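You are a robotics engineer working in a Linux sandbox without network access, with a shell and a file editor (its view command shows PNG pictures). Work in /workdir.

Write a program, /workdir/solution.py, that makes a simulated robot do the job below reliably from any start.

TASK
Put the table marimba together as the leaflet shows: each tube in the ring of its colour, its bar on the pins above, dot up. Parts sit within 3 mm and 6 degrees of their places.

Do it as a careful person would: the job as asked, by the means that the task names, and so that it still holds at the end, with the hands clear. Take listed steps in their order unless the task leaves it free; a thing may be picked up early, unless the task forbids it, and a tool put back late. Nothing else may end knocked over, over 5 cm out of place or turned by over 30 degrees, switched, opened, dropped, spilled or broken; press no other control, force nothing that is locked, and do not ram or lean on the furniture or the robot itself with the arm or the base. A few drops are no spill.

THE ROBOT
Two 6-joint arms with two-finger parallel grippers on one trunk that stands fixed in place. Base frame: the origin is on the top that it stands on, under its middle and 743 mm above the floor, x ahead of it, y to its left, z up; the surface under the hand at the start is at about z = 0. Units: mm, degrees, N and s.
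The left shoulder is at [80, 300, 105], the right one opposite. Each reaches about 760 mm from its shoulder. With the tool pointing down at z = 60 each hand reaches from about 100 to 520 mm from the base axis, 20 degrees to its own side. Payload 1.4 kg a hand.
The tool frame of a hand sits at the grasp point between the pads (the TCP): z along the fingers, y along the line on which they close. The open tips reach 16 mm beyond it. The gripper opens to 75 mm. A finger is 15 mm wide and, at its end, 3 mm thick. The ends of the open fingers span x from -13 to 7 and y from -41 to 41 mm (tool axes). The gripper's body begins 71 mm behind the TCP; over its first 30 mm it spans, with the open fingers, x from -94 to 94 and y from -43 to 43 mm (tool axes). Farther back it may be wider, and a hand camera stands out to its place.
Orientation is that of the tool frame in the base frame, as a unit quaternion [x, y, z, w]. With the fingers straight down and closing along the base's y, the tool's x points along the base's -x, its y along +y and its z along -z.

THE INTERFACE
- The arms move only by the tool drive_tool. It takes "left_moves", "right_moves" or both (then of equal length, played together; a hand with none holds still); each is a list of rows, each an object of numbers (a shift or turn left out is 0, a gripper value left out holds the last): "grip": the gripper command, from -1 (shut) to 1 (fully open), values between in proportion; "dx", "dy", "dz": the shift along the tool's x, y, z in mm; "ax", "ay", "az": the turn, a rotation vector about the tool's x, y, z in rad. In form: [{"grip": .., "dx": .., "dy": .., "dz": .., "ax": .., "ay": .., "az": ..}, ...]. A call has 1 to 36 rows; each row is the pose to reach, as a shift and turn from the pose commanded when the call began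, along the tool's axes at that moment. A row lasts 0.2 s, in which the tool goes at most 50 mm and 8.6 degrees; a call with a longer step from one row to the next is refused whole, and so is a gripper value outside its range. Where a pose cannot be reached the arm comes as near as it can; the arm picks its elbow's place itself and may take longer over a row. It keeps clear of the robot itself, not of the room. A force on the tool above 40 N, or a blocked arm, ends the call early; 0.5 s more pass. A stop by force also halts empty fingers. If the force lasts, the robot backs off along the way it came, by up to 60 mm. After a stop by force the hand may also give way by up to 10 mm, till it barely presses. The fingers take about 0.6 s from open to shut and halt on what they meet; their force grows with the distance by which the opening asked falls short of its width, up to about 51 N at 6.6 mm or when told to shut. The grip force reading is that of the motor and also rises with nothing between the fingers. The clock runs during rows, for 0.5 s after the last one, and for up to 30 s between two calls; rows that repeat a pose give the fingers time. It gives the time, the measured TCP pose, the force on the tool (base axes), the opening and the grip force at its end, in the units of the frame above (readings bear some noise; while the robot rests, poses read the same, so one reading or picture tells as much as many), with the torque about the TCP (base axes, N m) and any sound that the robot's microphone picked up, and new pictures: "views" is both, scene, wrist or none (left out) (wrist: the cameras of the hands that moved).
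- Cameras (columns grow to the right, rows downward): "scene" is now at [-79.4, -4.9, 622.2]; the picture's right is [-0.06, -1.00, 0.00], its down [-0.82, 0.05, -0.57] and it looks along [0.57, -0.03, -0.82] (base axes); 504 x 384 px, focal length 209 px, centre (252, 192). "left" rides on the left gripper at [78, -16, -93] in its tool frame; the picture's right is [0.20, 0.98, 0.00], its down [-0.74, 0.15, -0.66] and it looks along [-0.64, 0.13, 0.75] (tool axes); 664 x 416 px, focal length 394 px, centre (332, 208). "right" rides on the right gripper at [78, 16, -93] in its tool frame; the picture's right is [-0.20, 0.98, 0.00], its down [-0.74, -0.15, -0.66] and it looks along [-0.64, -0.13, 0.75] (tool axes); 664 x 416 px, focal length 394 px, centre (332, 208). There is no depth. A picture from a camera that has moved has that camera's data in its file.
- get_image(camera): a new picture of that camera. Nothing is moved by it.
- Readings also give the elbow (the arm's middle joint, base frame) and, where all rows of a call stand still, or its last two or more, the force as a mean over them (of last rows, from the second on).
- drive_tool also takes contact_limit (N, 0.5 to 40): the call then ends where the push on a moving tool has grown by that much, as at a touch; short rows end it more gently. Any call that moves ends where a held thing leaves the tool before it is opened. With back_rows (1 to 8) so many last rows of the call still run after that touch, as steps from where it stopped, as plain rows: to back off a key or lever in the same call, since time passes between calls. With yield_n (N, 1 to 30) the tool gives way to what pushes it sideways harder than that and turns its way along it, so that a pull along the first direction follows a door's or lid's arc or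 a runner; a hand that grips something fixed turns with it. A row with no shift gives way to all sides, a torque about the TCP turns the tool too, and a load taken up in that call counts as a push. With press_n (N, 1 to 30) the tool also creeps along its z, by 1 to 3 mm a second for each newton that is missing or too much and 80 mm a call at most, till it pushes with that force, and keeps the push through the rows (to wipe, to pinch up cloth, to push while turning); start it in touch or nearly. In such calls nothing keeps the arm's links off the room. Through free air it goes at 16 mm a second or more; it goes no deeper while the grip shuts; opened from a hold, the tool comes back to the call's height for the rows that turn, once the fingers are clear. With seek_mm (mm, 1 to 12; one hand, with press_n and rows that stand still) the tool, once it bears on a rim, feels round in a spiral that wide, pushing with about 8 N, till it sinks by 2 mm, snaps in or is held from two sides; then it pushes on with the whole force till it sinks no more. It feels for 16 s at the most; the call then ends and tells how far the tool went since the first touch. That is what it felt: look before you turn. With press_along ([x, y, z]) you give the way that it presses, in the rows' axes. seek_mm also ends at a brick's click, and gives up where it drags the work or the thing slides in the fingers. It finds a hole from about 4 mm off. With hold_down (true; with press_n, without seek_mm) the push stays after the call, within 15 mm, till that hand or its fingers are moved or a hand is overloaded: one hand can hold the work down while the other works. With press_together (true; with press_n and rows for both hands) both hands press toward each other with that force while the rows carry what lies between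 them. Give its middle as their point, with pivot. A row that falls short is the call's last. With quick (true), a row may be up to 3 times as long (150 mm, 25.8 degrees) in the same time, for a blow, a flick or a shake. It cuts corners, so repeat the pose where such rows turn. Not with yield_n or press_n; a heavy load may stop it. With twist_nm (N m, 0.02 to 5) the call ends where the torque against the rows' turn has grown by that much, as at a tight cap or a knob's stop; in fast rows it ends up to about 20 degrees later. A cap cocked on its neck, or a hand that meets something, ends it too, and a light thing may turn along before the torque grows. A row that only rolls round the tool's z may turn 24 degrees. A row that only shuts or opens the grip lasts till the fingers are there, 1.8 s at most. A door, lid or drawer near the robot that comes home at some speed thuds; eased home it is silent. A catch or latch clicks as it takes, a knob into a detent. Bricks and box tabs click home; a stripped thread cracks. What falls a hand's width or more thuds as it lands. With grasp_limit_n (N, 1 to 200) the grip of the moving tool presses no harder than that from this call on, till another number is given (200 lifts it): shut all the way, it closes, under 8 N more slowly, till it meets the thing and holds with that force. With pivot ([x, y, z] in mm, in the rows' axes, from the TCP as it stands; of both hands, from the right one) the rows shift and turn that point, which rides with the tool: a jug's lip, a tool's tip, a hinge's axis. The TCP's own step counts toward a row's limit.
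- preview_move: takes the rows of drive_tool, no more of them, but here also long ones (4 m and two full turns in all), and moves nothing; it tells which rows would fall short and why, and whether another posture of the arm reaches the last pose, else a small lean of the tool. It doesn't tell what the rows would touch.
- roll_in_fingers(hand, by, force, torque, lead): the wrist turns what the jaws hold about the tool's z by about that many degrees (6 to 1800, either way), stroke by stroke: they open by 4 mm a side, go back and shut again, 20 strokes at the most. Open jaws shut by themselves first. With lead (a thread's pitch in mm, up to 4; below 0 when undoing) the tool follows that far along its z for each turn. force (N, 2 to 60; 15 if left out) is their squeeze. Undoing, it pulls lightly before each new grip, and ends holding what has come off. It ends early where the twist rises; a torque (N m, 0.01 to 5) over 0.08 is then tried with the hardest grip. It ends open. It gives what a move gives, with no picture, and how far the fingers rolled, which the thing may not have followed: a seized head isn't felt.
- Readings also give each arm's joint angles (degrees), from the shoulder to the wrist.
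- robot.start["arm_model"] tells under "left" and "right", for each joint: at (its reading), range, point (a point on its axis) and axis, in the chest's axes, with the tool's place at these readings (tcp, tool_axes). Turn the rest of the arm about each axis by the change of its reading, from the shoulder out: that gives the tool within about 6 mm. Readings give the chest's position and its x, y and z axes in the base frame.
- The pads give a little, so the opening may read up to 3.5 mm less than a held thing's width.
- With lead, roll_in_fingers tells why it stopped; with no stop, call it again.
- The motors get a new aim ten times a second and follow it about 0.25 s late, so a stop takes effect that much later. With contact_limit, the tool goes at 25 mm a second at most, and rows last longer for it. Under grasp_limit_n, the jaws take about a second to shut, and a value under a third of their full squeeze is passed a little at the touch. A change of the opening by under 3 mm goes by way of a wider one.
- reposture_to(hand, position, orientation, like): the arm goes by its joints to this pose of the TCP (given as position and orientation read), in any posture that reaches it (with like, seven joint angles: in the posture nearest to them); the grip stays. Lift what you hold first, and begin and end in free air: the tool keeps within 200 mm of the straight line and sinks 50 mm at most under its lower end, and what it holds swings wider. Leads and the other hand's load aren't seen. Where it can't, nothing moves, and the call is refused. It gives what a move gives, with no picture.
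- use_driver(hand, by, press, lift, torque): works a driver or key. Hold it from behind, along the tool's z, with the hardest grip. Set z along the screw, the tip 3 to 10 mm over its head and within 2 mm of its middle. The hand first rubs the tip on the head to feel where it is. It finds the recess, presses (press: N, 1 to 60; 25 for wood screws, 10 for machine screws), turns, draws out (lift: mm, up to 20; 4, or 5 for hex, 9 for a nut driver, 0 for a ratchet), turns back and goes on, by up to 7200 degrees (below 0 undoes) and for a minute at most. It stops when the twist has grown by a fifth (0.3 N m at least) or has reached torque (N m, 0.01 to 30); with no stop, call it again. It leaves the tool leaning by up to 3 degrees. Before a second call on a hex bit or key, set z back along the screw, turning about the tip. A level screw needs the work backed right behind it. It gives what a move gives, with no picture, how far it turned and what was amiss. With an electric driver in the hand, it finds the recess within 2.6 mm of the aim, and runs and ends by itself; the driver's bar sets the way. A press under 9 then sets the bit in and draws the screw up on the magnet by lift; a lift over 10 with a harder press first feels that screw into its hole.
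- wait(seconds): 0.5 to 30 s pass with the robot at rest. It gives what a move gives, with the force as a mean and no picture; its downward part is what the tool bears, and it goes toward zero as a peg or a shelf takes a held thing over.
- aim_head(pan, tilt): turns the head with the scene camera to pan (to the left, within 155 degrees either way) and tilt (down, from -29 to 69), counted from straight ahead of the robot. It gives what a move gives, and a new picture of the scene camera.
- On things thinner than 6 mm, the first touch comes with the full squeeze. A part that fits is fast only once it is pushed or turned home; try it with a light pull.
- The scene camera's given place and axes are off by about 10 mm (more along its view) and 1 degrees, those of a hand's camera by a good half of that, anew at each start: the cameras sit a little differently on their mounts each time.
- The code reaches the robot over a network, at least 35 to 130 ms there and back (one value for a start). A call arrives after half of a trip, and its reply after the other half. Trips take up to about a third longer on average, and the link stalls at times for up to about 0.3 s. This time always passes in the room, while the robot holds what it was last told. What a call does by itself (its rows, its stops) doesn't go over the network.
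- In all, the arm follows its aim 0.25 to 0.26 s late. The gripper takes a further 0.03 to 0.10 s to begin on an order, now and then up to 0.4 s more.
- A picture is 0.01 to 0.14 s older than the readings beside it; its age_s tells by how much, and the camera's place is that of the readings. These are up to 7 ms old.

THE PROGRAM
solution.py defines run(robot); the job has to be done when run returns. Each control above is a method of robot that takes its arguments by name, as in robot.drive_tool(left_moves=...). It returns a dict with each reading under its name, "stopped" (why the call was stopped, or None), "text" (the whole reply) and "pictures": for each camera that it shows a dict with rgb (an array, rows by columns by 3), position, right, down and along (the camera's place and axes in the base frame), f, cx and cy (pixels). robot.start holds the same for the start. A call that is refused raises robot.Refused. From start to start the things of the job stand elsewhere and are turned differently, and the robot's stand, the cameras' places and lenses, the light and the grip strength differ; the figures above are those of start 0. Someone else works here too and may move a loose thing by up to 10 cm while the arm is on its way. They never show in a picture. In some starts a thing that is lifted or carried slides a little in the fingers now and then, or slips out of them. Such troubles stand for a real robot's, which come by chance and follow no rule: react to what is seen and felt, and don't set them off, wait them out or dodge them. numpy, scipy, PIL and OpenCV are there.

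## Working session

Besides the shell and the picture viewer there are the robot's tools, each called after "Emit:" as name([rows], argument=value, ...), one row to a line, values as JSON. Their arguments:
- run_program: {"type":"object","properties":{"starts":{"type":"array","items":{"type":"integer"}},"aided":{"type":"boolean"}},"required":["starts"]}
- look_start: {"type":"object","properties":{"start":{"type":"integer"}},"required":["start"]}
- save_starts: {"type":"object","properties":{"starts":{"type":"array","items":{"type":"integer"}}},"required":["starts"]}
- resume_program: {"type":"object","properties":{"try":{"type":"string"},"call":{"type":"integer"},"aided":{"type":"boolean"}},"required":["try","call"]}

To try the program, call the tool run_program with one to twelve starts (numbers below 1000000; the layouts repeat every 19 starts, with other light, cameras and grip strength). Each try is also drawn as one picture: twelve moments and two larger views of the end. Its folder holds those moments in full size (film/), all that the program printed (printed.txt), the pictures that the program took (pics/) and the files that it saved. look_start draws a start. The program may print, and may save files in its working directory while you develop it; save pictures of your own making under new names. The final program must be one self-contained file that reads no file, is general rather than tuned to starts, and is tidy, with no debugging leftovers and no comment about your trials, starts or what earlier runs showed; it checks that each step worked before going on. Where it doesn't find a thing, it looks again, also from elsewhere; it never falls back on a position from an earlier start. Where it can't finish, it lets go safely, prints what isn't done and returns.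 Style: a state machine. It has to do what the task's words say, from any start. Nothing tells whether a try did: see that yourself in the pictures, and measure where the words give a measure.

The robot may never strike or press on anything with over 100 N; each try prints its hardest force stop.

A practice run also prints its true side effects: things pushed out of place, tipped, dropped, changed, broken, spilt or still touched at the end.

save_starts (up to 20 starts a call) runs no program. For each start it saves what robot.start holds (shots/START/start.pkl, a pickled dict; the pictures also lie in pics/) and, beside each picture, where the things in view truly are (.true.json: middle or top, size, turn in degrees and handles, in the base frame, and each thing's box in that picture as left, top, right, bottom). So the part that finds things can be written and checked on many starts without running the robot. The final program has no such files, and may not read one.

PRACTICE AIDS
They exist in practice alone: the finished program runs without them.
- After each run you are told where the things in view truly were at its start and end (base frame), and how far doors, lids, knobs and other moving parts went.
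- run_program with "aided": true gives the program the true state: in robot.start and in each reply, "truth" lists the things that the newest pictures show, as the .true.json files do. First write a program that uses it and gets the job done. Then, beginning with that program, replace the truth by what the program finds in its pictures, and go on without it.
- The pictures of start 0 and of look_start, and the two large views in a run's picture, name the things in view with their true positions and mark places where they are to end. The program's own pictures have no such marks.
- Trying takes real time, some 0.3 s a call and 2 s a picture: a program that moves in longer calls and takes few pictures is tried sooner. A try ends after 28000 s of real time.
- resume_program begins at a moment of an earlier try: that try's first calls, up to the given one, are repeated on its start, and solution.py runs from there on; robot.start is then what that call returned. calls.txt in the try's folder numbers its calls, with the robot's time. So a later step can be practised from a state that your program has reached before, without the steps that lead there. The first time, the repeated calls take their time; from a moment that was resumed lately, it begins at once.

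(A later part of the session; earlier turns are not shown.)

View /workdir/view/a.png

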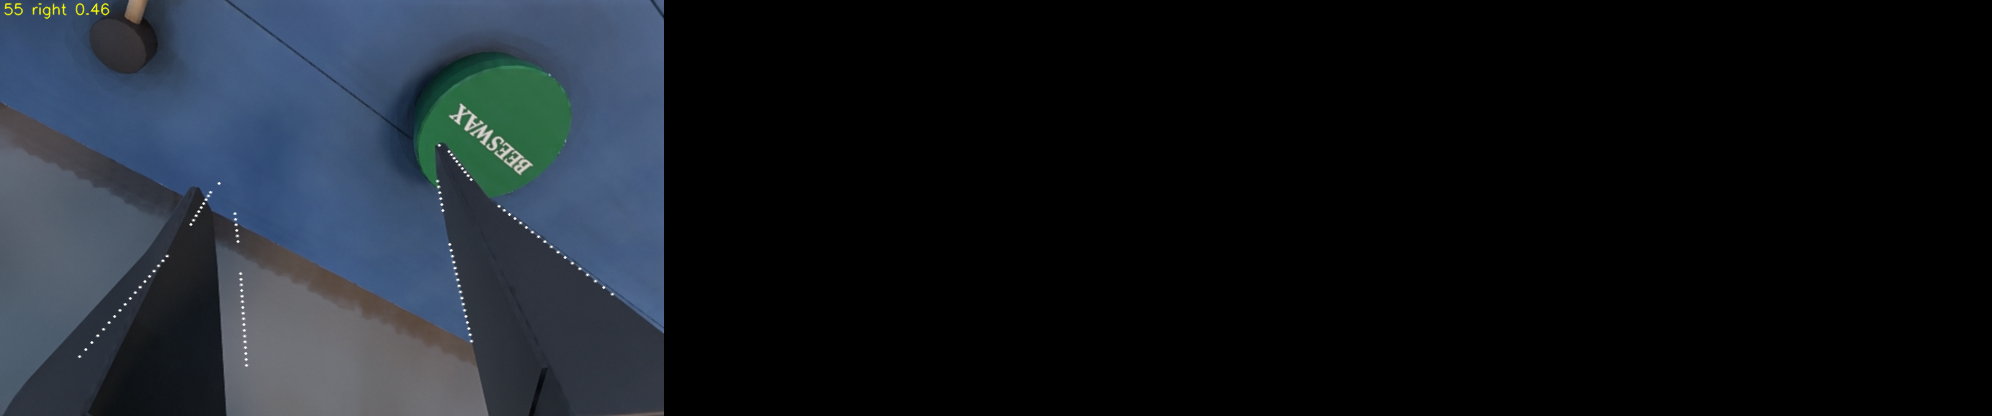

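```bash
cd /workdir; ls; wc -l src/*.py; cat src/50_arm.py
```

```text
__pycache__
dev
pics
runs
shots
solution.py
src
start0
view
   180 src/10_geometry.py
   231 src/20_fit.py
   146 src/30_models.py
   192 src/35_detect.py
    76 src/37_table.py
    74 src/40_chain.py
    66 src/45_belief.py
   264 src/47_things.py
   177 src/50_arm.py
   112 src/55_plan.py
   189 src/60_workplace.py
   299 src/65_planner.py
   409 src/70_job.py
  2415 total


class Trouble(Exception):
    """A step that did not work out."""


def miss(T, goal, points):
    return np.linalg.norm((apply(T, points) - apply(goal, points)) * (1, 1, 0.5), axis=-1).max()


class Arm:
    """Drives one arm by joint postures and keeps what is known about its errors."""

    MOUNT_AXES = np.array([[0.2026, -0.7384, -0.6432], [0.9792, 0.1529, 0.1329], [0.0, -0.6568, 0.7540]])
    MOUNT_SPREAD = spread((3.6, 3.6, 6.3), 0.3)
    PARKED = np.array([-25.0, -30.0, 95.0, 75.0, 90.0, 0.0])
    OFFSETS, SAG, PLAY = np.array([1.0, 1.0, 1.0, 2.5, 2.5, 3.5]), np.array([0, 0.4, 0.5, 0.5, 0.3, 0]), 0.13

    def __init__(self, robot, side, belief):
        self.robot, self.side, self.belief = robot, side, belief
        self.chain = Chain(robot.start, side)
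        self.parent = Body(belief, covariance=carried(pose(self.chain.foot), spread((7, 7, 2), (0.5, 0.5, 0.01))))
        self.errors = np.zeros((3, 6))
        belief.enrol(self, np.diag(np.r_[self.OFFSETS, self.SAG, np.full(6, self.PLAY)] ** 2))
        s = self.chain.sign
        axes = Rotation.from_matrix(self.MOUNT_AXES * np.outer((1, s, 1), (s, 1, 1))).as_matrix()
        self.camera = Body(belief, self, pose((77.5, -16 * s, -93), axes), self.MOUNT_SPREAD)
        self.q = self.chain.posture(robot.start, side)
        self.aim, self.load, self.ways = self.q.copy(), None, []
        self.read(robot.start)

    def levers(self, q):
        """The arm of the hand's weight about each joint, in units of 400 mm."""
        links = self.chain.links(q)
        centre = apply(links[6], (-20, 0, -100))
        return np.stack([(np.cross(Z, centre - T[..., :3, 3]) * (T[..., :3, :3] @ axis)).sum(axis=-1) / 400
                         for T, axis in zip(links, self.chain.axes)], axis=-1)

    def true_angles(self, q):
        return q + self.errors[0] + self.errors[1] * self.levers(q) + self.errors[2]

    def tool(self, q):
        """Where the tool truly is when the joints read q."""
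        return self.parent.local @ self.chain.tool(self.true_angles(q))

    def solve(self, T):
        """The joint readings at which the tool truly is at T."""
        angles = self.chain.solve(inverse(self.parent.local) @ T)
        return 2 * angles - self.true_angles(angles - self.errors[0]) - self.errors[0]

    def place(self):
        return self.tool(self.q)

    def sensitivity(self):
        J = adjoint(self.parent.local) @ self.chain.jacobian(self.true_angles(self.q))
        return np.hstack([J, J * self.levers(self.q), J])

    def correct(self, change):
        self.errors += change.reshape(3, 6)

    def travel_to(self, q):
        """The gears' play is forgotten as the joints move on."""
        keep = np.exp(-np.linalg.norm(q - self.q) / 30 - 0.02)
        self.errors[2] *= keep
        self.belief.fade(slice(self.slot.stop - 6, self.slot.stop), keep, (1 - keep ** 2) * self.PLAY ** 2 * np.eye(6))
        self.q = q

    def read(self, reply):
        self.travel_to(self.chain.posture(reply, self.side))
        self.opening = reply[self.side + "_gripper_width"]
        self.force = np.array(reply[self.side + "_contact_force"])
        self.shot = reply["pictures"].get(self.side)

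    def friction(self, q):
        """Degrees by which each joint stops short of its aim."""
        return np.array([0.23, 0.1, 0.25, 0.35, 0.33, 0.38]) + np.abs(self.levers(q)) * [0, 0.5, 0.25, 0.3, 0, 0]

    def paced(self, postures, pace):
        """Rows' postures along a path, easing in and out."""
        path = densified(postures, 2.0)
        tools = self.chain.tool(path)
        steps = inverse(tools[:-1]) @ tools[1:]
        effort = np.max([np.linalg.norm(steps[:, :3, 3], axis=1) / 33,
                         np.degrees(Rotation.from_matrix(steps[:, :3, :3]).magnitude()) / 5.6,
                         np.abs(np.diff(path, axis=0)).max(axis=1) / 6], axis=0) / pace
        done = np.r_[0, np.cumsum(effort + 1e-9)]
        n = int(np.ceil(done[-1])) + 2
        speeds = np.minimum(np.minimum(np.arange(1, n + 1), np.arange(n, 0, -1)) / 2.5, 1)
        speeds = np.r_[speeds[:n // 2], np.ones(int(np.ceil(max(done[-1] - speeds.sum(), 0)))), speeds[n // 2:]]
        marks = np.cumsum(speeds) / speeds.sum() * done[-1]
        return np.stack([np.interp(marks, done, path[:, j]) for j in range(6)], axis=1)

    def drive(self, postures, opening=None, look=False, pace=1.0, touching=False):
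        """Moves through the postures as far as they exist, leading each joint by its friction."""
        postures = list(itertools.takewhile(lambda q: np.isfinite(q).all(), postures)) or [self.q]
        lead = np.clip(self.aim - self.q, -self.friction(self.q), self.friction(self.q))
        start = self.aim - lead
        goals = self.paced([start, *postures], pace)
        aims = []
        for goal, step, friction in zip(goals, np.diff(np.vstack([start, goals]), axis=0), self.friction(goals)):
            lead = np.clip(lead + step * friction / 0.12, -friction, friction)
            aims.append(goal + lead)
        aims.append(aims[-1])
        for k in range(0, len(aims), 36):
            self.send(aims[k:k + 36], opening, look and k + 36 >= len(aims))
        if not touching:
            self.aim = self.aim + (0.9 if np.abs(self.q - start).max() > 8 else 0.6) * (self.q - goals[-1])

    def send(self, aims, opening=None, look=False, **options):
        """One call of the robot, whose rows count from the pose last commanded."""
        rows = []
        for step in inverse(self.chain.tool(self.aim)) @ self.chain.tool(np.array(aims)):
            values = np.r_[step[:3, 3], Rotation.from_matrix(step[:3, :3]).as_rotvec()]
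            rows.append(dict(zip(("dx", "dy", "dz", "ax", "ay", "az"), values.tolist())))
            if opening is not None:
                rows[-1]["grip"] = float(np.clip(opening / 37.5 - 1, -1, 1))
        reply = self.robot.drive_tool(**{self.side + "_moves": rows}, views="wrist" if look else "none", **options)
        self.read(reply)
        self.aim = self.q.copy() if reply["stopped"] else np.array(aims[-1])
        if reply["stopped"]:
            raise Trouble(f"the {self.side} arm was stopped: {reply['stopped']}")

    def retrace(self):
        """Goes back along the last of its ways."""
        way = densified(self.ways.pop(), 2.5)
        self.drive(way[np.abs(way - self.q).max(axis=1).argmin()::-1])

    def line_to(self, T, **options):
        """Moves the tool straight to a pose."""
        start = self.place()
        twist = to_twist(inverse(start) @ T)
        postures = self.solve(np.array([start @ from_twist(twist * t) for t in (0.25, 0.5, 0.75, 1.0)]))
        if self.chain.margin(postures[-1]) < -1.5 or np.isnan(postures).any():
            raise Trouble("a pose is out of reach")
        self.drive(np.clip(postures, self.chain.low + 0.5, self.chain.high - 0.5), **options)

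    def settle(self, T, points, tolerance, tries=4):
        """Moves to a pose, and again until the points (tool axes) are there; heights count half."""
        for _ in range(tries):
            self.line_to(T)
            if miss(self.place(), T, points) < tolerance:
                break

    def holds(self):
        return self.load is not None and 6 < self.opening < self.load.width + 8

    def parked(self):
        return np.allclose(self.q, self.PARKED, atol=3)

    def set_opening(self, opening, squeeze=200):
        self.send([self.aim] * 5, opening, grasp_limit_n=squeeze)

    def picture(self):
        """What the hand's camera shows now, blind where the fingers are."""
        if self.shot is None:
            self.shot = self.robot.get_image(camera=self.side)["pictures"][self.side]
        picture = Picture(self.shot)
        return picture.but(picture.covered(inverse(self.camera.local), hand_hulls(self.opening)))

    def outlook(self):
        """A picture that is blind wherever the hand and its load are in the way."""
        picture = Picture(self.robot.start["pictures"][self.side])
        held = moved(self.load.local, self.load.solids) if self.load else []
        hulls = hand_hulls(self.opening if self.load else 75) + [corners(solid) for solid in held]
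        return picture.but(picture.covered(inverse(self.camera.local), hulls, 14))

    def fit_fingers(self, picture):
        """Learns how the camera sits on the hand from the outline of the open fingers."""
        T, _, covariance = self.belief.expect(self.camera, self)
        model = finger_edges(self.opening)
        picture.blind[:] = 0
        brightness = np.linalg.norm(picture.lab - FINGER_GREY * LAB_WEIGHTS, axis=2)
        first = picture.but(lab=2 * np.clip(brightness, 6, 18)[..., None] * X).search(model, T, 2 * covariance, 300)
        fit = picture.refine(lambda eye: model._replace(step=0 * model.step), first, T, covariance)
        if fit.quality > 0.8:
            self.belief.learn(self.camera, self, fit)
        return fit.quality > 0.8
```

```bash
cd /workdir; cat dev/t4.py; cat dev/mk.sh; cat dev/e12.py; cat dev/log.py
```

```text
from lib import *
ims=[]
for i in range(59):
    st=start(i); w=Workplace(type('R',(),dict(start=st))); out=[]
    for a in w.arms:
        fits=[]; rf=Picture.refine
        def r2(s,*x,**k): f=rf(s,*x,**k); fits.append(f); return f
        Picture.refine=r2; p=a.picture(); ok=a.fit_fingers(p); Picture.refine=rf; f=fits[-1]; out.append('%.2f'%f.quality)
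        if f.quality<0.88: ims.append(label(draw(p,finger_edges(a.opening),f.pose,None,1),f'{i} {a.side} {f.quality:.2f}'))
    print(i,*out,end=' | ')
sheet(ims,3)
#!/bin/bash
# usage: mk.sh extra.py ...
cd /workdir; cat src/*.py "$@" > solution.py; python -m py_compile solution.py && wc -l solution.py

def run(robot):
    rec=_Rec(robot); job=Job(rec); _instrument(job,rec); w=job.work; rng=np.random.default_rng(int(abs(robot.start['left_position'][0])*1000)+1)
    todo={p:rng.uniform(0.15,1.0) for p in w.parts if rng.random()<0.45}
    for arm in w.arms:
        def mk(arm,send):
            def s2(aims,opening=None,look=False,**o):
                if arm.load in todo and len(aims)>10 and opening is None:
                    k=int(todo.pop(arm.load)*len(aims)); aims=aims[:k+4]; rows=[]
                    for i,step in enumerate(inverse(arm.chain.tool(arm.aim))@arm.chain.tool(np.array(aims))):
                        rows.append(dict(zip(("dx","dy","dz","ax","ay","az"),np.r_[step[:3,3],Rotation.from_matrix(step[:3,:3]).as_rotvec()].tolist())))
                        if i>=min(k,len(aims)-1): rows[-1]['grip']=0.1
                    r=rec.drive_tool(**{arm.side+'_moves':rows}); arm.read(r); arm.aim=np.array(aims[-1]) if not r['stopped'] else arm.q.copy()
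                    send([arm.aim]*5,41); send([arm.aim]*5,0)
                    raise Trouble('FORCED '+arm.load.name)
                return send(aims,opening,look,**o)
            return s2
        arm.send=mk(arm,arm.send)
    try: job.run()
    except Exception:
        _say(_tb.format_exc()); _print(_tb.format_exc()[-900:])
    finally:
        open('trace.txt','w').write('\n'.join(_LINES)+'\n'); _pk.dump((robot.start,rec.log),open('log.pkl','wb'))


import pickle as _pk, time as _tm, traceback as _tb
class _Rec:
    def __init__(s, robot):
        s.r=robot; s.start=robot.start; s.Refused=robot.Refused; s.log=[]; s.truth={t['name']:t for t in robot.start.get('truth',[])}; s.t=0; s.fresh=set()
    def __getattr__(s,name):
        def call(**kw):
            try: r=getattr(s.r,name)(**kw)
            except s.r.Refused as e:
                s.log.append((name,kw,str(e))); raise
            s.log.append((name,kw,{**r,'pictures':{c:{k:v for k,v in p.items() if k!='rgb'} for c,p in r['pictures'].items()}}))
            if r['pictures']:
                s.truth.update({t['name']:t for t in r.get('truth',[])}); s.fresh={t['name'] for t in r.get('truth',[])}
            s.t=r.get('time',s.t); s.last=r
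            return r
        return call
def _tname(th): return 'marimba frame' if isinstance(th,Frame) else COLOURS[th.index]+('-collared tube' if isinstance(th,Tube) else '-dotted bar')
_LINES=[]
_print=print
def _say(*a): _LINES.append(' '.join(map(str,a)))
def _instrument(job,rec):
    def where(): return f'[{len(rec.log)} {rec.t:.0f}s]'
    def wrapstate(name):
        f=getattr(Job,name)
        def g():
            t=_tm.process_time(); _say(where(),name, *(describe() if name in('fetch',) else ()))
            try: return f(job)
            finally:
                if _tm.process_time()-t>15: _say(f'      cpu {_tm.process_time()-t:.0f}')
        g.__name__=name; setattr(job,name,g)
    def describe():
        e=job.errand; return (e.part.name,e.arm.side,f'cost {e.cost:.1f} pitch {angle_between(e.grasp[:3,2],-Z):.0f}', 'seat' if e.spot is None else f'spot {e.spot[:2,3].round()}')
    for n in 'wake survey calibrate search choose drag_frame fetch set_down seat verify inspect recover turn_over'.split():
        if hasattr(Job,n): wrapstate(n)
    w=job.work; tr=w.track; cf=w.confirm
    def err(th):
        t=rec.truth.get(_tname(th))
        if not t: return ''
        c=apply(th.place(),(0,0,81 if th is w.frame else -(TUBE_LENGTHS[th.index] if isinstance(th,Tube) else 15)/2)); d=c-t['centre']
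        y='' if isinstance(th,Tube) else f" yaw {wrap(yaw_of(th.place())-t['yaw']-(0 if th is w.frame else 90),180):.1f}"
        return f"err {d.round(1)}{y}"
    learn=w.belief.learn; st={}
    def l2(cam,th,fit): st['fit']=fit; return learn(cam,th,fit)
    w.belief.learn=l2
    def track(view,th,*a,**k):
        st.clear(); r=tr(view,th,*a,**k); f=st.get('fit')
        if r is not None or th is w.frame: _say('    ',where(),'track',th.name,r,f'q {f.quality:.2f} s {f.support:.0f}' if f else '',err(th))
        return r
    def confirm(view,th,*a,**k):
        st.clear(); r=cf(view,th,*a,**k); f=st.get('fit')
        if r: _say('    ',where(),'FOUND',th.name,f'q {f.quality:.2f} s {f.support:.0f}' if f else '',err(th))
        return r
    tl=w.track_load
    def track_load(view,part):
        b=part.local; r=tl(view,part); d=np.linalg.norm(apply(part.local,(0,0,-7))-apply(b,(0,0,-7))); a=angle_between(part.local[:3,2],b[:3,2])
        if d>3 or a>3 or not r: _say('!!',where(),f'SLID {part.name} {d:.1f} mm {a:.1f} deg',r); _print(f'slid {part.name} {d:.0f}mm {a:.0f}deg',r)
        return r
    w.track=track; w.confirm=confirm; w.track_load=track_load
    g=globals()
    def p(*a):
        _say('!!',where(),*a)
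        if 'is in place' not in a[0]: _print(where(),' '.join(a).replace('; the commanded pose is now the measured one','').replace('the held thing left the tool','DROP')[:130])
    g['print']=p
def run(robot):
    rec=_Rec(robot); job=Job(rec); _instrument(job,rec)
    try: job.run()
    except Exception:
        _say(_tb.format_exc()); _print(_tb.format_exc()[-900:])
    finally:
        open('trace.txt','w').write('\n'.join(_LINES)+'\n'); _pk.dump((robot.start,rec.log),open('log.pkl','wb'))
```

```bash
cd /workdir; cat src/70_job.py
```

```text
# ---------------------------------------------------------------- the job

class Job:
    """The state machine. Each state is a method that returns the next one."""

    FINGERTIPS = np.array([[0, 25, 15], [0, -25, 15]], float)
    NUDGES = np.array([(0, 0, 0), (0, 0, 0), (1, 0, 0), (-1, 0, 0), (0, 1, 0), (0, -1, 0),
                       (1, 1, 0), (-1, -1, 0), (1, -1, 0), (-1, 1, 0)]) * 2.0
    MOST_STEPS, MOST_TROUBLES = 300, 12

    def __init__(self, robot):
        self.robot, self.work = robot, Workplace(robot)
        self.planner = Planner(self.work)
        self.errand, self.drag, self.calibrated = NO_ERRAND, NO_DRAG, False

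    def run(self):
        state, troubles = self.wake, 0
        for _ in range(self.MOST_STEPS):
            try:
                state = state()
            except (Trouble, self.robot.Refused) as trouble:
                print(f"{state.__name__}: {trouble}")
                state, troubles = self.recover, troubles + 1
            if state is None:
                return
            if troubles > self.MOST_TROUBLES:
                break
        self.give_up()

    # ---- moves that the states share

    def travel(self, arm, posture, **options):
        """Takes the arm to a posture, once the other arm is out of the way."""
        self.park(self.work.other(arm))
        if not self.try_travel(arm, posture, **options):
            raise Trouble(f"the {arm.side} arm has no clear way")

    def try_travel(self, arm, posture, **options):
        """Takes the arm to a posture if there is a clear way, and tells whether there was."""
        path = self.planner.path(arm, posture) if np.isfinite(posture).all() else None
        if path is not None:
            arm.ways.append(path)
            arm.drive(path[1:], **options)
            self.check_load(arm)
        return path is not None

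    def park(self, *arms):
        """Folds the arms up; one that is hemmed in first goes back the way it came."""
        for arm in arms:
            while not arm.parked() and not self.try_travel(arm, arm.PARKED):
                if not arm.ways:
                    raise Trouble(f"the {arm.side} arm has no way back")
                arm.retrace()
            arm.ways.clear()

    def check_load(self, arm):
        if arm.load and not arm.holds():
            raise Trouble(f"the {arm.load.name} is not in the fingers")

    def look_from(self, arm, lookouts):
        """Goes to the first of the lookouts that has a clear way, and returns the view from there."""
        self.park(self.work.other(arm))
        for _, posture in lookouts[:4]:
            if self.try_travel(arm, posture, opening=None if arm.load else 75, look=True):
                return self.work.hand_view(arm)
        raise Trouble(f"the {arm.side} arm has no place to look from")

    def look_at_frame(self, arm, around=None, **options):
        """Looks at the frame, above all at the seat of one part."""
        weights = 1 + 4 * (LANDMARKS[:, 0] == (np.nan if around is None else around.seat[0, 3]))
        points = apply(self.work.frame.place(), LANDMARKS)
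        view = self.look_from(arm, self.planner.lookouts(arm, points, weights, **options))
        self.watch_load(arm, view)
        self.work.scan(view)
        return view

    def watch(self, arm, thing):
        """Fits a thing in the hand's picture, and fails if it is not there."""
        if self.work.track(self.work.hand_view(arm), thing) is False:
            thing.lose()
            raise Trouble(f"the {thing.name} is not where it was")

    def watch_load(self, arm, view):
        if arm.load and not self.work.track_load(view, arm.load):
            raise Trouble(f"the {arm.load.name} has shifted in the fingers")

    def close_in(self, arm, thing, approach, stand_off, opening):
        """Brings the open fingers around a thing, aiming anew from each picture."""
        def goal(back):
            return thing.place() @ approach @ pose(-back * Z)

        self.travel(arm, arm.solve(goal(stand_off)), opening=opening, look=True)
        for back in (stand_off, 25):
            if back < stand_off:
                arm.settle(goal(back), self.FINGERTIPS, 2.0)
            before = goal(0)
            self.watch(arm, thing)
            if miss(before, goal(0), self.FINGERTIPS) > 25:
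                raise Trouble(f"the {thing.name} has been moved")
        arm.line_to(goal(0), pace=0.6, touching=True)
        if miss(arm.place(), goal(0), self.FINGERTIPS) < 6:
            arm.settle(goal(0), self.FINGERTIPS, 1.2, 3)
        if miss(arm.place(), goal(0), self.FINGERTIPS) > 3.5:
            self.planner.snags.append(goal(0))
            raise Trouble(f"the fingers do not get around the {thing.name}")

    def back_off(self, arm, distance=60.0, **options):
        """Draws the hand back along its fingers."""
        arm.line_to(arm.place() @ pose(-15 * Z), pace=0.6, touching=True)
        arm.drive([raised(arm, arm.place() @ pose((15 - distance) * Z), 0 * Z, 0)], **options)

    def lift_clear(self, arm):
        """Lifts a load that is over the frame out of any ring, and above the pins."""
        part = arm.load
        points = apply(inverse(self.work.frame.place()) @ part.place(), part.balls[:, :3])
        lowest = points[:, 2].argmin()
        rise = PIN_Z + 12 + part.balls[lowest, 3] - points[lowest, 2]
        if rise > 0 and np.all(np.abs(points[:, :2]) < (END_OUT, END_HALF), axis=1).any():
            key = apply(part.local, part.balls[lowest, :3])
            arm.drive([raised(arm, arm.place(), key, rise * n / 6) for n in range(1, 7)], pace=0.5)

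    def let_go(self, arm, parent, place, covariance, opening):
        part, arm.load = arm.load, None
        part.put(parent, place, covariance)
        arm.set_opening(opening)
        self.back_off(arm, look=True)

    # ---- the states

    def wake(self):
        """Learns how the cameras sit on the hands, and folds the arms up out of the scene camera's view."""
        for arm in self.work.arms:
            if not arm.fit_fingers(arm.picture()):
                print(f"The {arm.side} camera does not show its fingers well.")
            folded = np.r_[arm.q[0], arm.PARKED[1:]]
            arm.drive([arm.q - [0, 30, 0, 0, 0, 0], folded, arm.PARKED])
        return self.survey

    def survey(self):
        """Finds the frame, the wall and the leaflet with the scene camera."""
        work = self.work
        self.park(*work.arms)
        work.scenes.clear()
        for pan, tilt in ((0, 55), (25, 45), (-25, 45), (0, 68)):
            view = work.scene_view(pan, tilt)
            if not (work.frame.found and work.track(view, work.frame, SCENE_FIT)):
                work.find_frame(view, SCENE_FIT)
            work.map_table()
            work.fences = work.table.fences() or work.fences
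            if work.frame.found and work.fences:
                return self.choose if self.calibrated else self.calibrate
        raise Trouble("the frame or the wall behind the table does not show")

    def calibrate(self):
        """Learns each arm's errors from views of the frame."""
        for arm in self.work.arms:
            for roll in ((-30, 30), (45, 110), (-110, -45)):
                self.look_at_frame(arm, roll=roll, height=190.0)
        self.calibrated = True
        return self.survey

    def search(self):
        """Looks for lost parts with the hands' cameras, first where the table's map shows wood or nothing."""
        work = self.work
        points = np.r_[Table.GRID[1::3, 1::3].reshape(-1, 3) + 35 * Z, apply(work.frame.place(), LANDMARKS) + 25 * Z]
        unchecked = np.ones(len(points))
        for pan in (45, -45):
            work.scene_view(pan, 55)
        work.map_table()
        for _ in range(24):
            weights = work.prospects(points) * unchecked
            best = np.argsort(-weights)[:400]
            options = {arm: self.planner.lookouts(arm, points[best], weights[best]) or [(0, None)] for arm in work.arms}
            arm = max(options, key=lambda arm: options[arm][0][0] * (1 if arm.parked() else 1.6))
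            view = self.look_from(arm, options[arm])
            work.scan(view)
            work.add_to_map(view)
            if all(part.found for part in work.parts):
                return self.choose
            eye = arm.camera.place()
            seen = sharpness(eye, view.picture, points) * ~hidden(eye[:3, 3], points, work.frame.obstacles())
            unchecked *= 1 - 0.9 * np.clip(2 * seen, 0, 1)
        raise Trouble("not found: " + ", ".join(part.name for part in work.parts if not part.found))

    def choose(self):
        """Decides what comes next."""
        work, planner = self.work, self.planner
        fresh = work.scenes and all(arm.parked() for arm in work.arms)
        if not all(thing.found for thing in work.things):
            return self.search if fresh and work.frame.found else self.survey
        if not work.loose():
            return self.inspect
        part, frame = work.loose()[0], work.frame.place()
        if part.parent is work.frame and part.in_seat():
            return self.verify
        out_of_reach = planner.reach_cost(frame) > 5
        self.errand = NO_ERRAND if out_of_reach else planner.direct(part)
        if self.errand.cost < 18:
            return self.fetch
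        if not fresh:
            return self.survey
        if out_of_reach:
            self.drag = planner.drag()
            if np.isinf(self.drag.cost):
                raise Trouble("the frame can't be brought within reach")
            in_the_way = planner.in_the_way(self.drag.poses)
            if not in_the_way:
                return self.drag_frame
            part = in_the_way[0]
            self.errand = planner.relay(part, self.drag.poses[-1], planner.swept(self.drag.poses))
        else:
            self.errand = cheapest([self.errand, planner.relay(part, frame, [])])
        if self.errand.cost > (2 * DEAD_END if out_of_reach else LAST_RESORT):
            self.errand = cheapest([self.errand, planner.rescue(part), planner.make_room(part)])
        if np.isinf(self.errand.cost):
            part.lose()
            raise Trouble(f"no hand can take the {part.name} to its place")
        return self.fetch

    def drag_frame(self):
        """Pulls the frame nearer by an end board."""
        frame, (_, arm, grasp, poses) = self.work.frame, self.drag
        self.look_at_frame(arm, then=arm.solve(poses[0] @ grasp @ pose(-35 * Z)))
        if miss(frame.place(), poses[0], FOOTPRINT) > 15:
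            return self.choose
        self.close_in(arm, frame, grasp, 35, BOARD_OPENING)
        arm.set_opening(0)
        if abs(arm.opening + 2 - (END_OUT - END_IN)) > 4:
            raise Trouble("the fingers have missed the end board")
        hold = inverse(frame.place()) @ arm.place()
        arm.drive(arm.solve(poses[1:] @ hold), pace=0.3, touching=True)
        frame.put(None, flat_pose(*apply(arm.place() @ inverse(hold), 0 * Z)[:2], 0, yaw_of(poses[-1])), resting(poses[-1], 12, 5))
        arm.line_to(arm.place(), touching=True)
        arm.set_opening(BOARD_OPENING)
        self.back_off(arm, 45)
        self.look_at_frame(arm, then=arm.q)
        return self.choose

    def fetch(self):
        """Takes the errand's part."""
        work, (_, part, arm, grasp, approach, opening, width, spot) = self.work, self.errand
        before = [thing.place() for thing in work.things]
        points = part.place()[:3, 3] + np.r_[[0 * Z], circle(0 * Z, 70, ANY, 8).points]
        then = arm.solve(part.place() @ approach @ pose(-STAND_OFF * Z))
        work.scan(self.look_from(arm, self.planner.lookouts(arm, points, np.r_[8, np.ones(8)], then)))
        if not all(thing.stays_at(T) for thing, T in zip(work.things, before)):
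            return self.choose
        self.close_in(arm, part, approach, STAND_OFF, opening)
        arm.set_opening(0)
        if abs(arm.opening + 1.5 - width) > 4:
            self.planner.snags.append(arm.place())
            arm.set_opening(opening)
            raise Trouble(f"the fingers have missed the {part.name}")
        part.last_seen = part.place()
        part.put(arm, inverse(grasp), carried(grasp, spread((2, 0.7, 2), (1.0, 0.7, 1.0))))
        arm.load = part
        arm.line_to(pose(30 * Z) @ arm.place(), pace=0.6)
        self.check_load(arm)
        work.scenes.clear()
        self.lift_clear(arm)
        if grasp[2, 2] > 0.3 and isinstance(part, Bar):
            return self.turn_over
        return self.seat if spot is None else self.set_down

    def turn_over(self):
        """Stands a bar that is held from its underside on its far end, and lays it down with its dot up."""
        work, arm = self.work, self.errand.arm
        part = arm.load
        work.track_load(work.hand_view(arm), part)
        arc, spot = self.planner.turning_over(arm)
        if arc is None:
            self.planner.snags.append(part.last_seen @ self.errand.grasp)
            return self.set_down
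        self.travel(arm, arm.solve(pose(30 * Z) @ arc[0]))
        arm.settle(pose(12 * Z) @ arc[0], self.FINGERTIPS, 2.0)
        arm.set_opening(0, squeeze=7)
        arm.drive(arm.solve(arc), pace=0.5, touching=True)
        self.let_go(arm, None, spot, resting(spot, 10, 7), arm.opening + 14)
        part.lose()
        return self.survey

    def set_down(self):
        """Puts the held part on the table."""
        work, arm = self.work, self.errand.arm
        part = arm.load
        work.track_load(work.hand_view(arm), part)
        place = self.planner.setting_down(arm, self.errand.spot)
        self.travel(arm, arm.solve(pose(30 * Z) @ place @ inverse(part.local)), look=True)
        work.track_load(work.hand_view(arm), part)
        keys = apply(part.local, part.keys)
        arm.settle(pose(6 * Z) @ place @ inverse(part.local), keys, 1.5)
        arm.line_to(pose(-1.5 * Z) @ place @ inverse(part.local), pace=0.3, touching=True)
        self.let_go(arm, None, place, resting(place, 3, 2), arm.opening + 14)
        self.watch(arm, part)
        return self.choose

    def seat(self):
        """Puts the held part into its seat: lines it up just above, feels it in, and lets it down."""
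        work, frame, arm = self.work, self.work.frame, self.errand.arm
        part = arm.load

        def goal(height, nudge=0.0):
            return pose(height * Z + nudge) @ frame.place() @ part.seat @ spin @ inverse(part.local)

        for attempt in range(4):
            (cost,), (spin,) = self.planner.seating(arm, part, inverse(part.local)[None], frame.place())
            if np.isinf(cost):
                return self.set_down
            above, keys = goal(part.entry + HOVER), apply(part.local, part.keys)
            rise = PIN_Z + 22 - apply(above, keys)[:, 2].min()
            self.travel(arm, raised(arm, above, keys.mean(axis=0), rise), look=True)
            view = work.hand_view(arm)
            self.watch_load(arm, view)
            seen = work.track(view, frame)
            if seen is False or seen is None and attempt == 0:
                self.look_at_frame(arm, around=part, then=arm.q, height=115.0)
            elif miss(above, goal(part.entry + HOVER), np.r_[keys, self.FINGERTIPS]) < 8:
                break
        else:
            raise Trouble(f"the seat of the {part.name} does not show")
        arm.settle(goal(part.entry + HOVER), keys, 1.5)
        for nudge in self.NUDGES:
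            for n in range(4):
                view = work.hand_view(arm)
                self.watch_load(arm, view)
                self.watch(arm, frame)
                keys = apply(part.local, part.keys)
                off = miss(arm.place(), goal(part.entry + HOVER, nudge), keys)
                arm.settle(goal(part.entry + HOVER, nudge), keys, 0.6, 5)
                if off < 3:
                    break
            arm.line_to(goal(part.entry - 9, nudge), pace=0.3, touching=True)
            if (apply(arm.place(), keys) - apply(goal(part.entry - 9), keys))[:, 2].max() < 4.5:
                break
            arm.line_to(goal(part.entry + HOVER), pace=0.5)
        else:
            raise Trouble(f"the {part.name} does not go in")
        release = part.release(inverse(part.local))
        arm.line_to(goal(release - 1, nudge), pace=0.5, touching=True)
        self.check_load(arm)
        if (apply(arm.place(), keys) - apply(goal(release), keys))[:, 2].max() > 8:
            raise Trouble(f"the {part.name} is stuck")
        self.let_go(arm, frame, part.seat @ spin, spread(1.5, 1.5), RELEASE_OPENING)
        return self.verify

    def verify(self):
        """Checks that the part sits in its seat, with more looks if the first does not show that."""
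        work, part = self.work, self.work.loose()[0]
        arm = min(work.arms, key=lambda arm: np.linalg.norm(arm.place()[:3, 3] - part.place()[:3, 3]))
        for look in range(3):
            view = self.look_at_frame(arm, around=part) if look else work.hand_view(arm)
            seen = part.found and work.track(view, work.frame) and work.track(view, part)
            if seen and part.parent is work.frame and part.in_seat():
                work.frame.seated.append(part)
                print(f"The {part.name} is in place.")
                return self.choose
        if not seen:
            part.lose()
        raise Trouble(f"the {part.name} does not sit right")

    def inspect(self):
        """Takes a last look at the bars and clears the hands away."""
        work = self.work
        view = self.look_at_frame(self.errand.arm)
        for part in work.parts[5:]:
            place = part.local
            work.frame.seated.remove(part)
            if work.track(view, part) is False or miss(part.local, place, part.keys) > 5:
                part.put(work.frame, place, spread(1.5, 1.5))
                return self.verify
            work.frame.seated.append(part)
        self.park(*work.arms)
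        print("The marimba is put together.")

    def recover(self):
        """Gets the hands free and away, so that the job can go on from a new survey."""
        work = self.work
        for arm in work.arms:
            if arm.holds():
                self.errand = self.errand._replace(spot=None)
                arm.set_opening(0)
                self.lift_clear(arm)
                return self.set_down
            if arm.load:
                arm.load.lose()
                arm.load = None
            if arm.opening < BOARD_OPENING - 3:
                arm.set_opening(BOARD_OPENING)
            if min(room_for(arm, arm.q, work.obstacles(arm), arm.opening)) < 20:
                self.back_off(arm, 45)
        return self.survey

    def give_up(self):
        """Puts down what is held, clears the hands away and tells what is left."""
        for _ in range(3):
            try:
                if self.recover() == self.set_down:
                    self.set_down()
                self.park(*self.work.arms)
                break
            except (Trouble, self.robot.Refused) as trouble:
                print(f"giving up: {trouble}")
        print("Not in place:", ", ".join(part.name for part in self.work.loose()))


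def run(robot):
    Job(robot).run()
```

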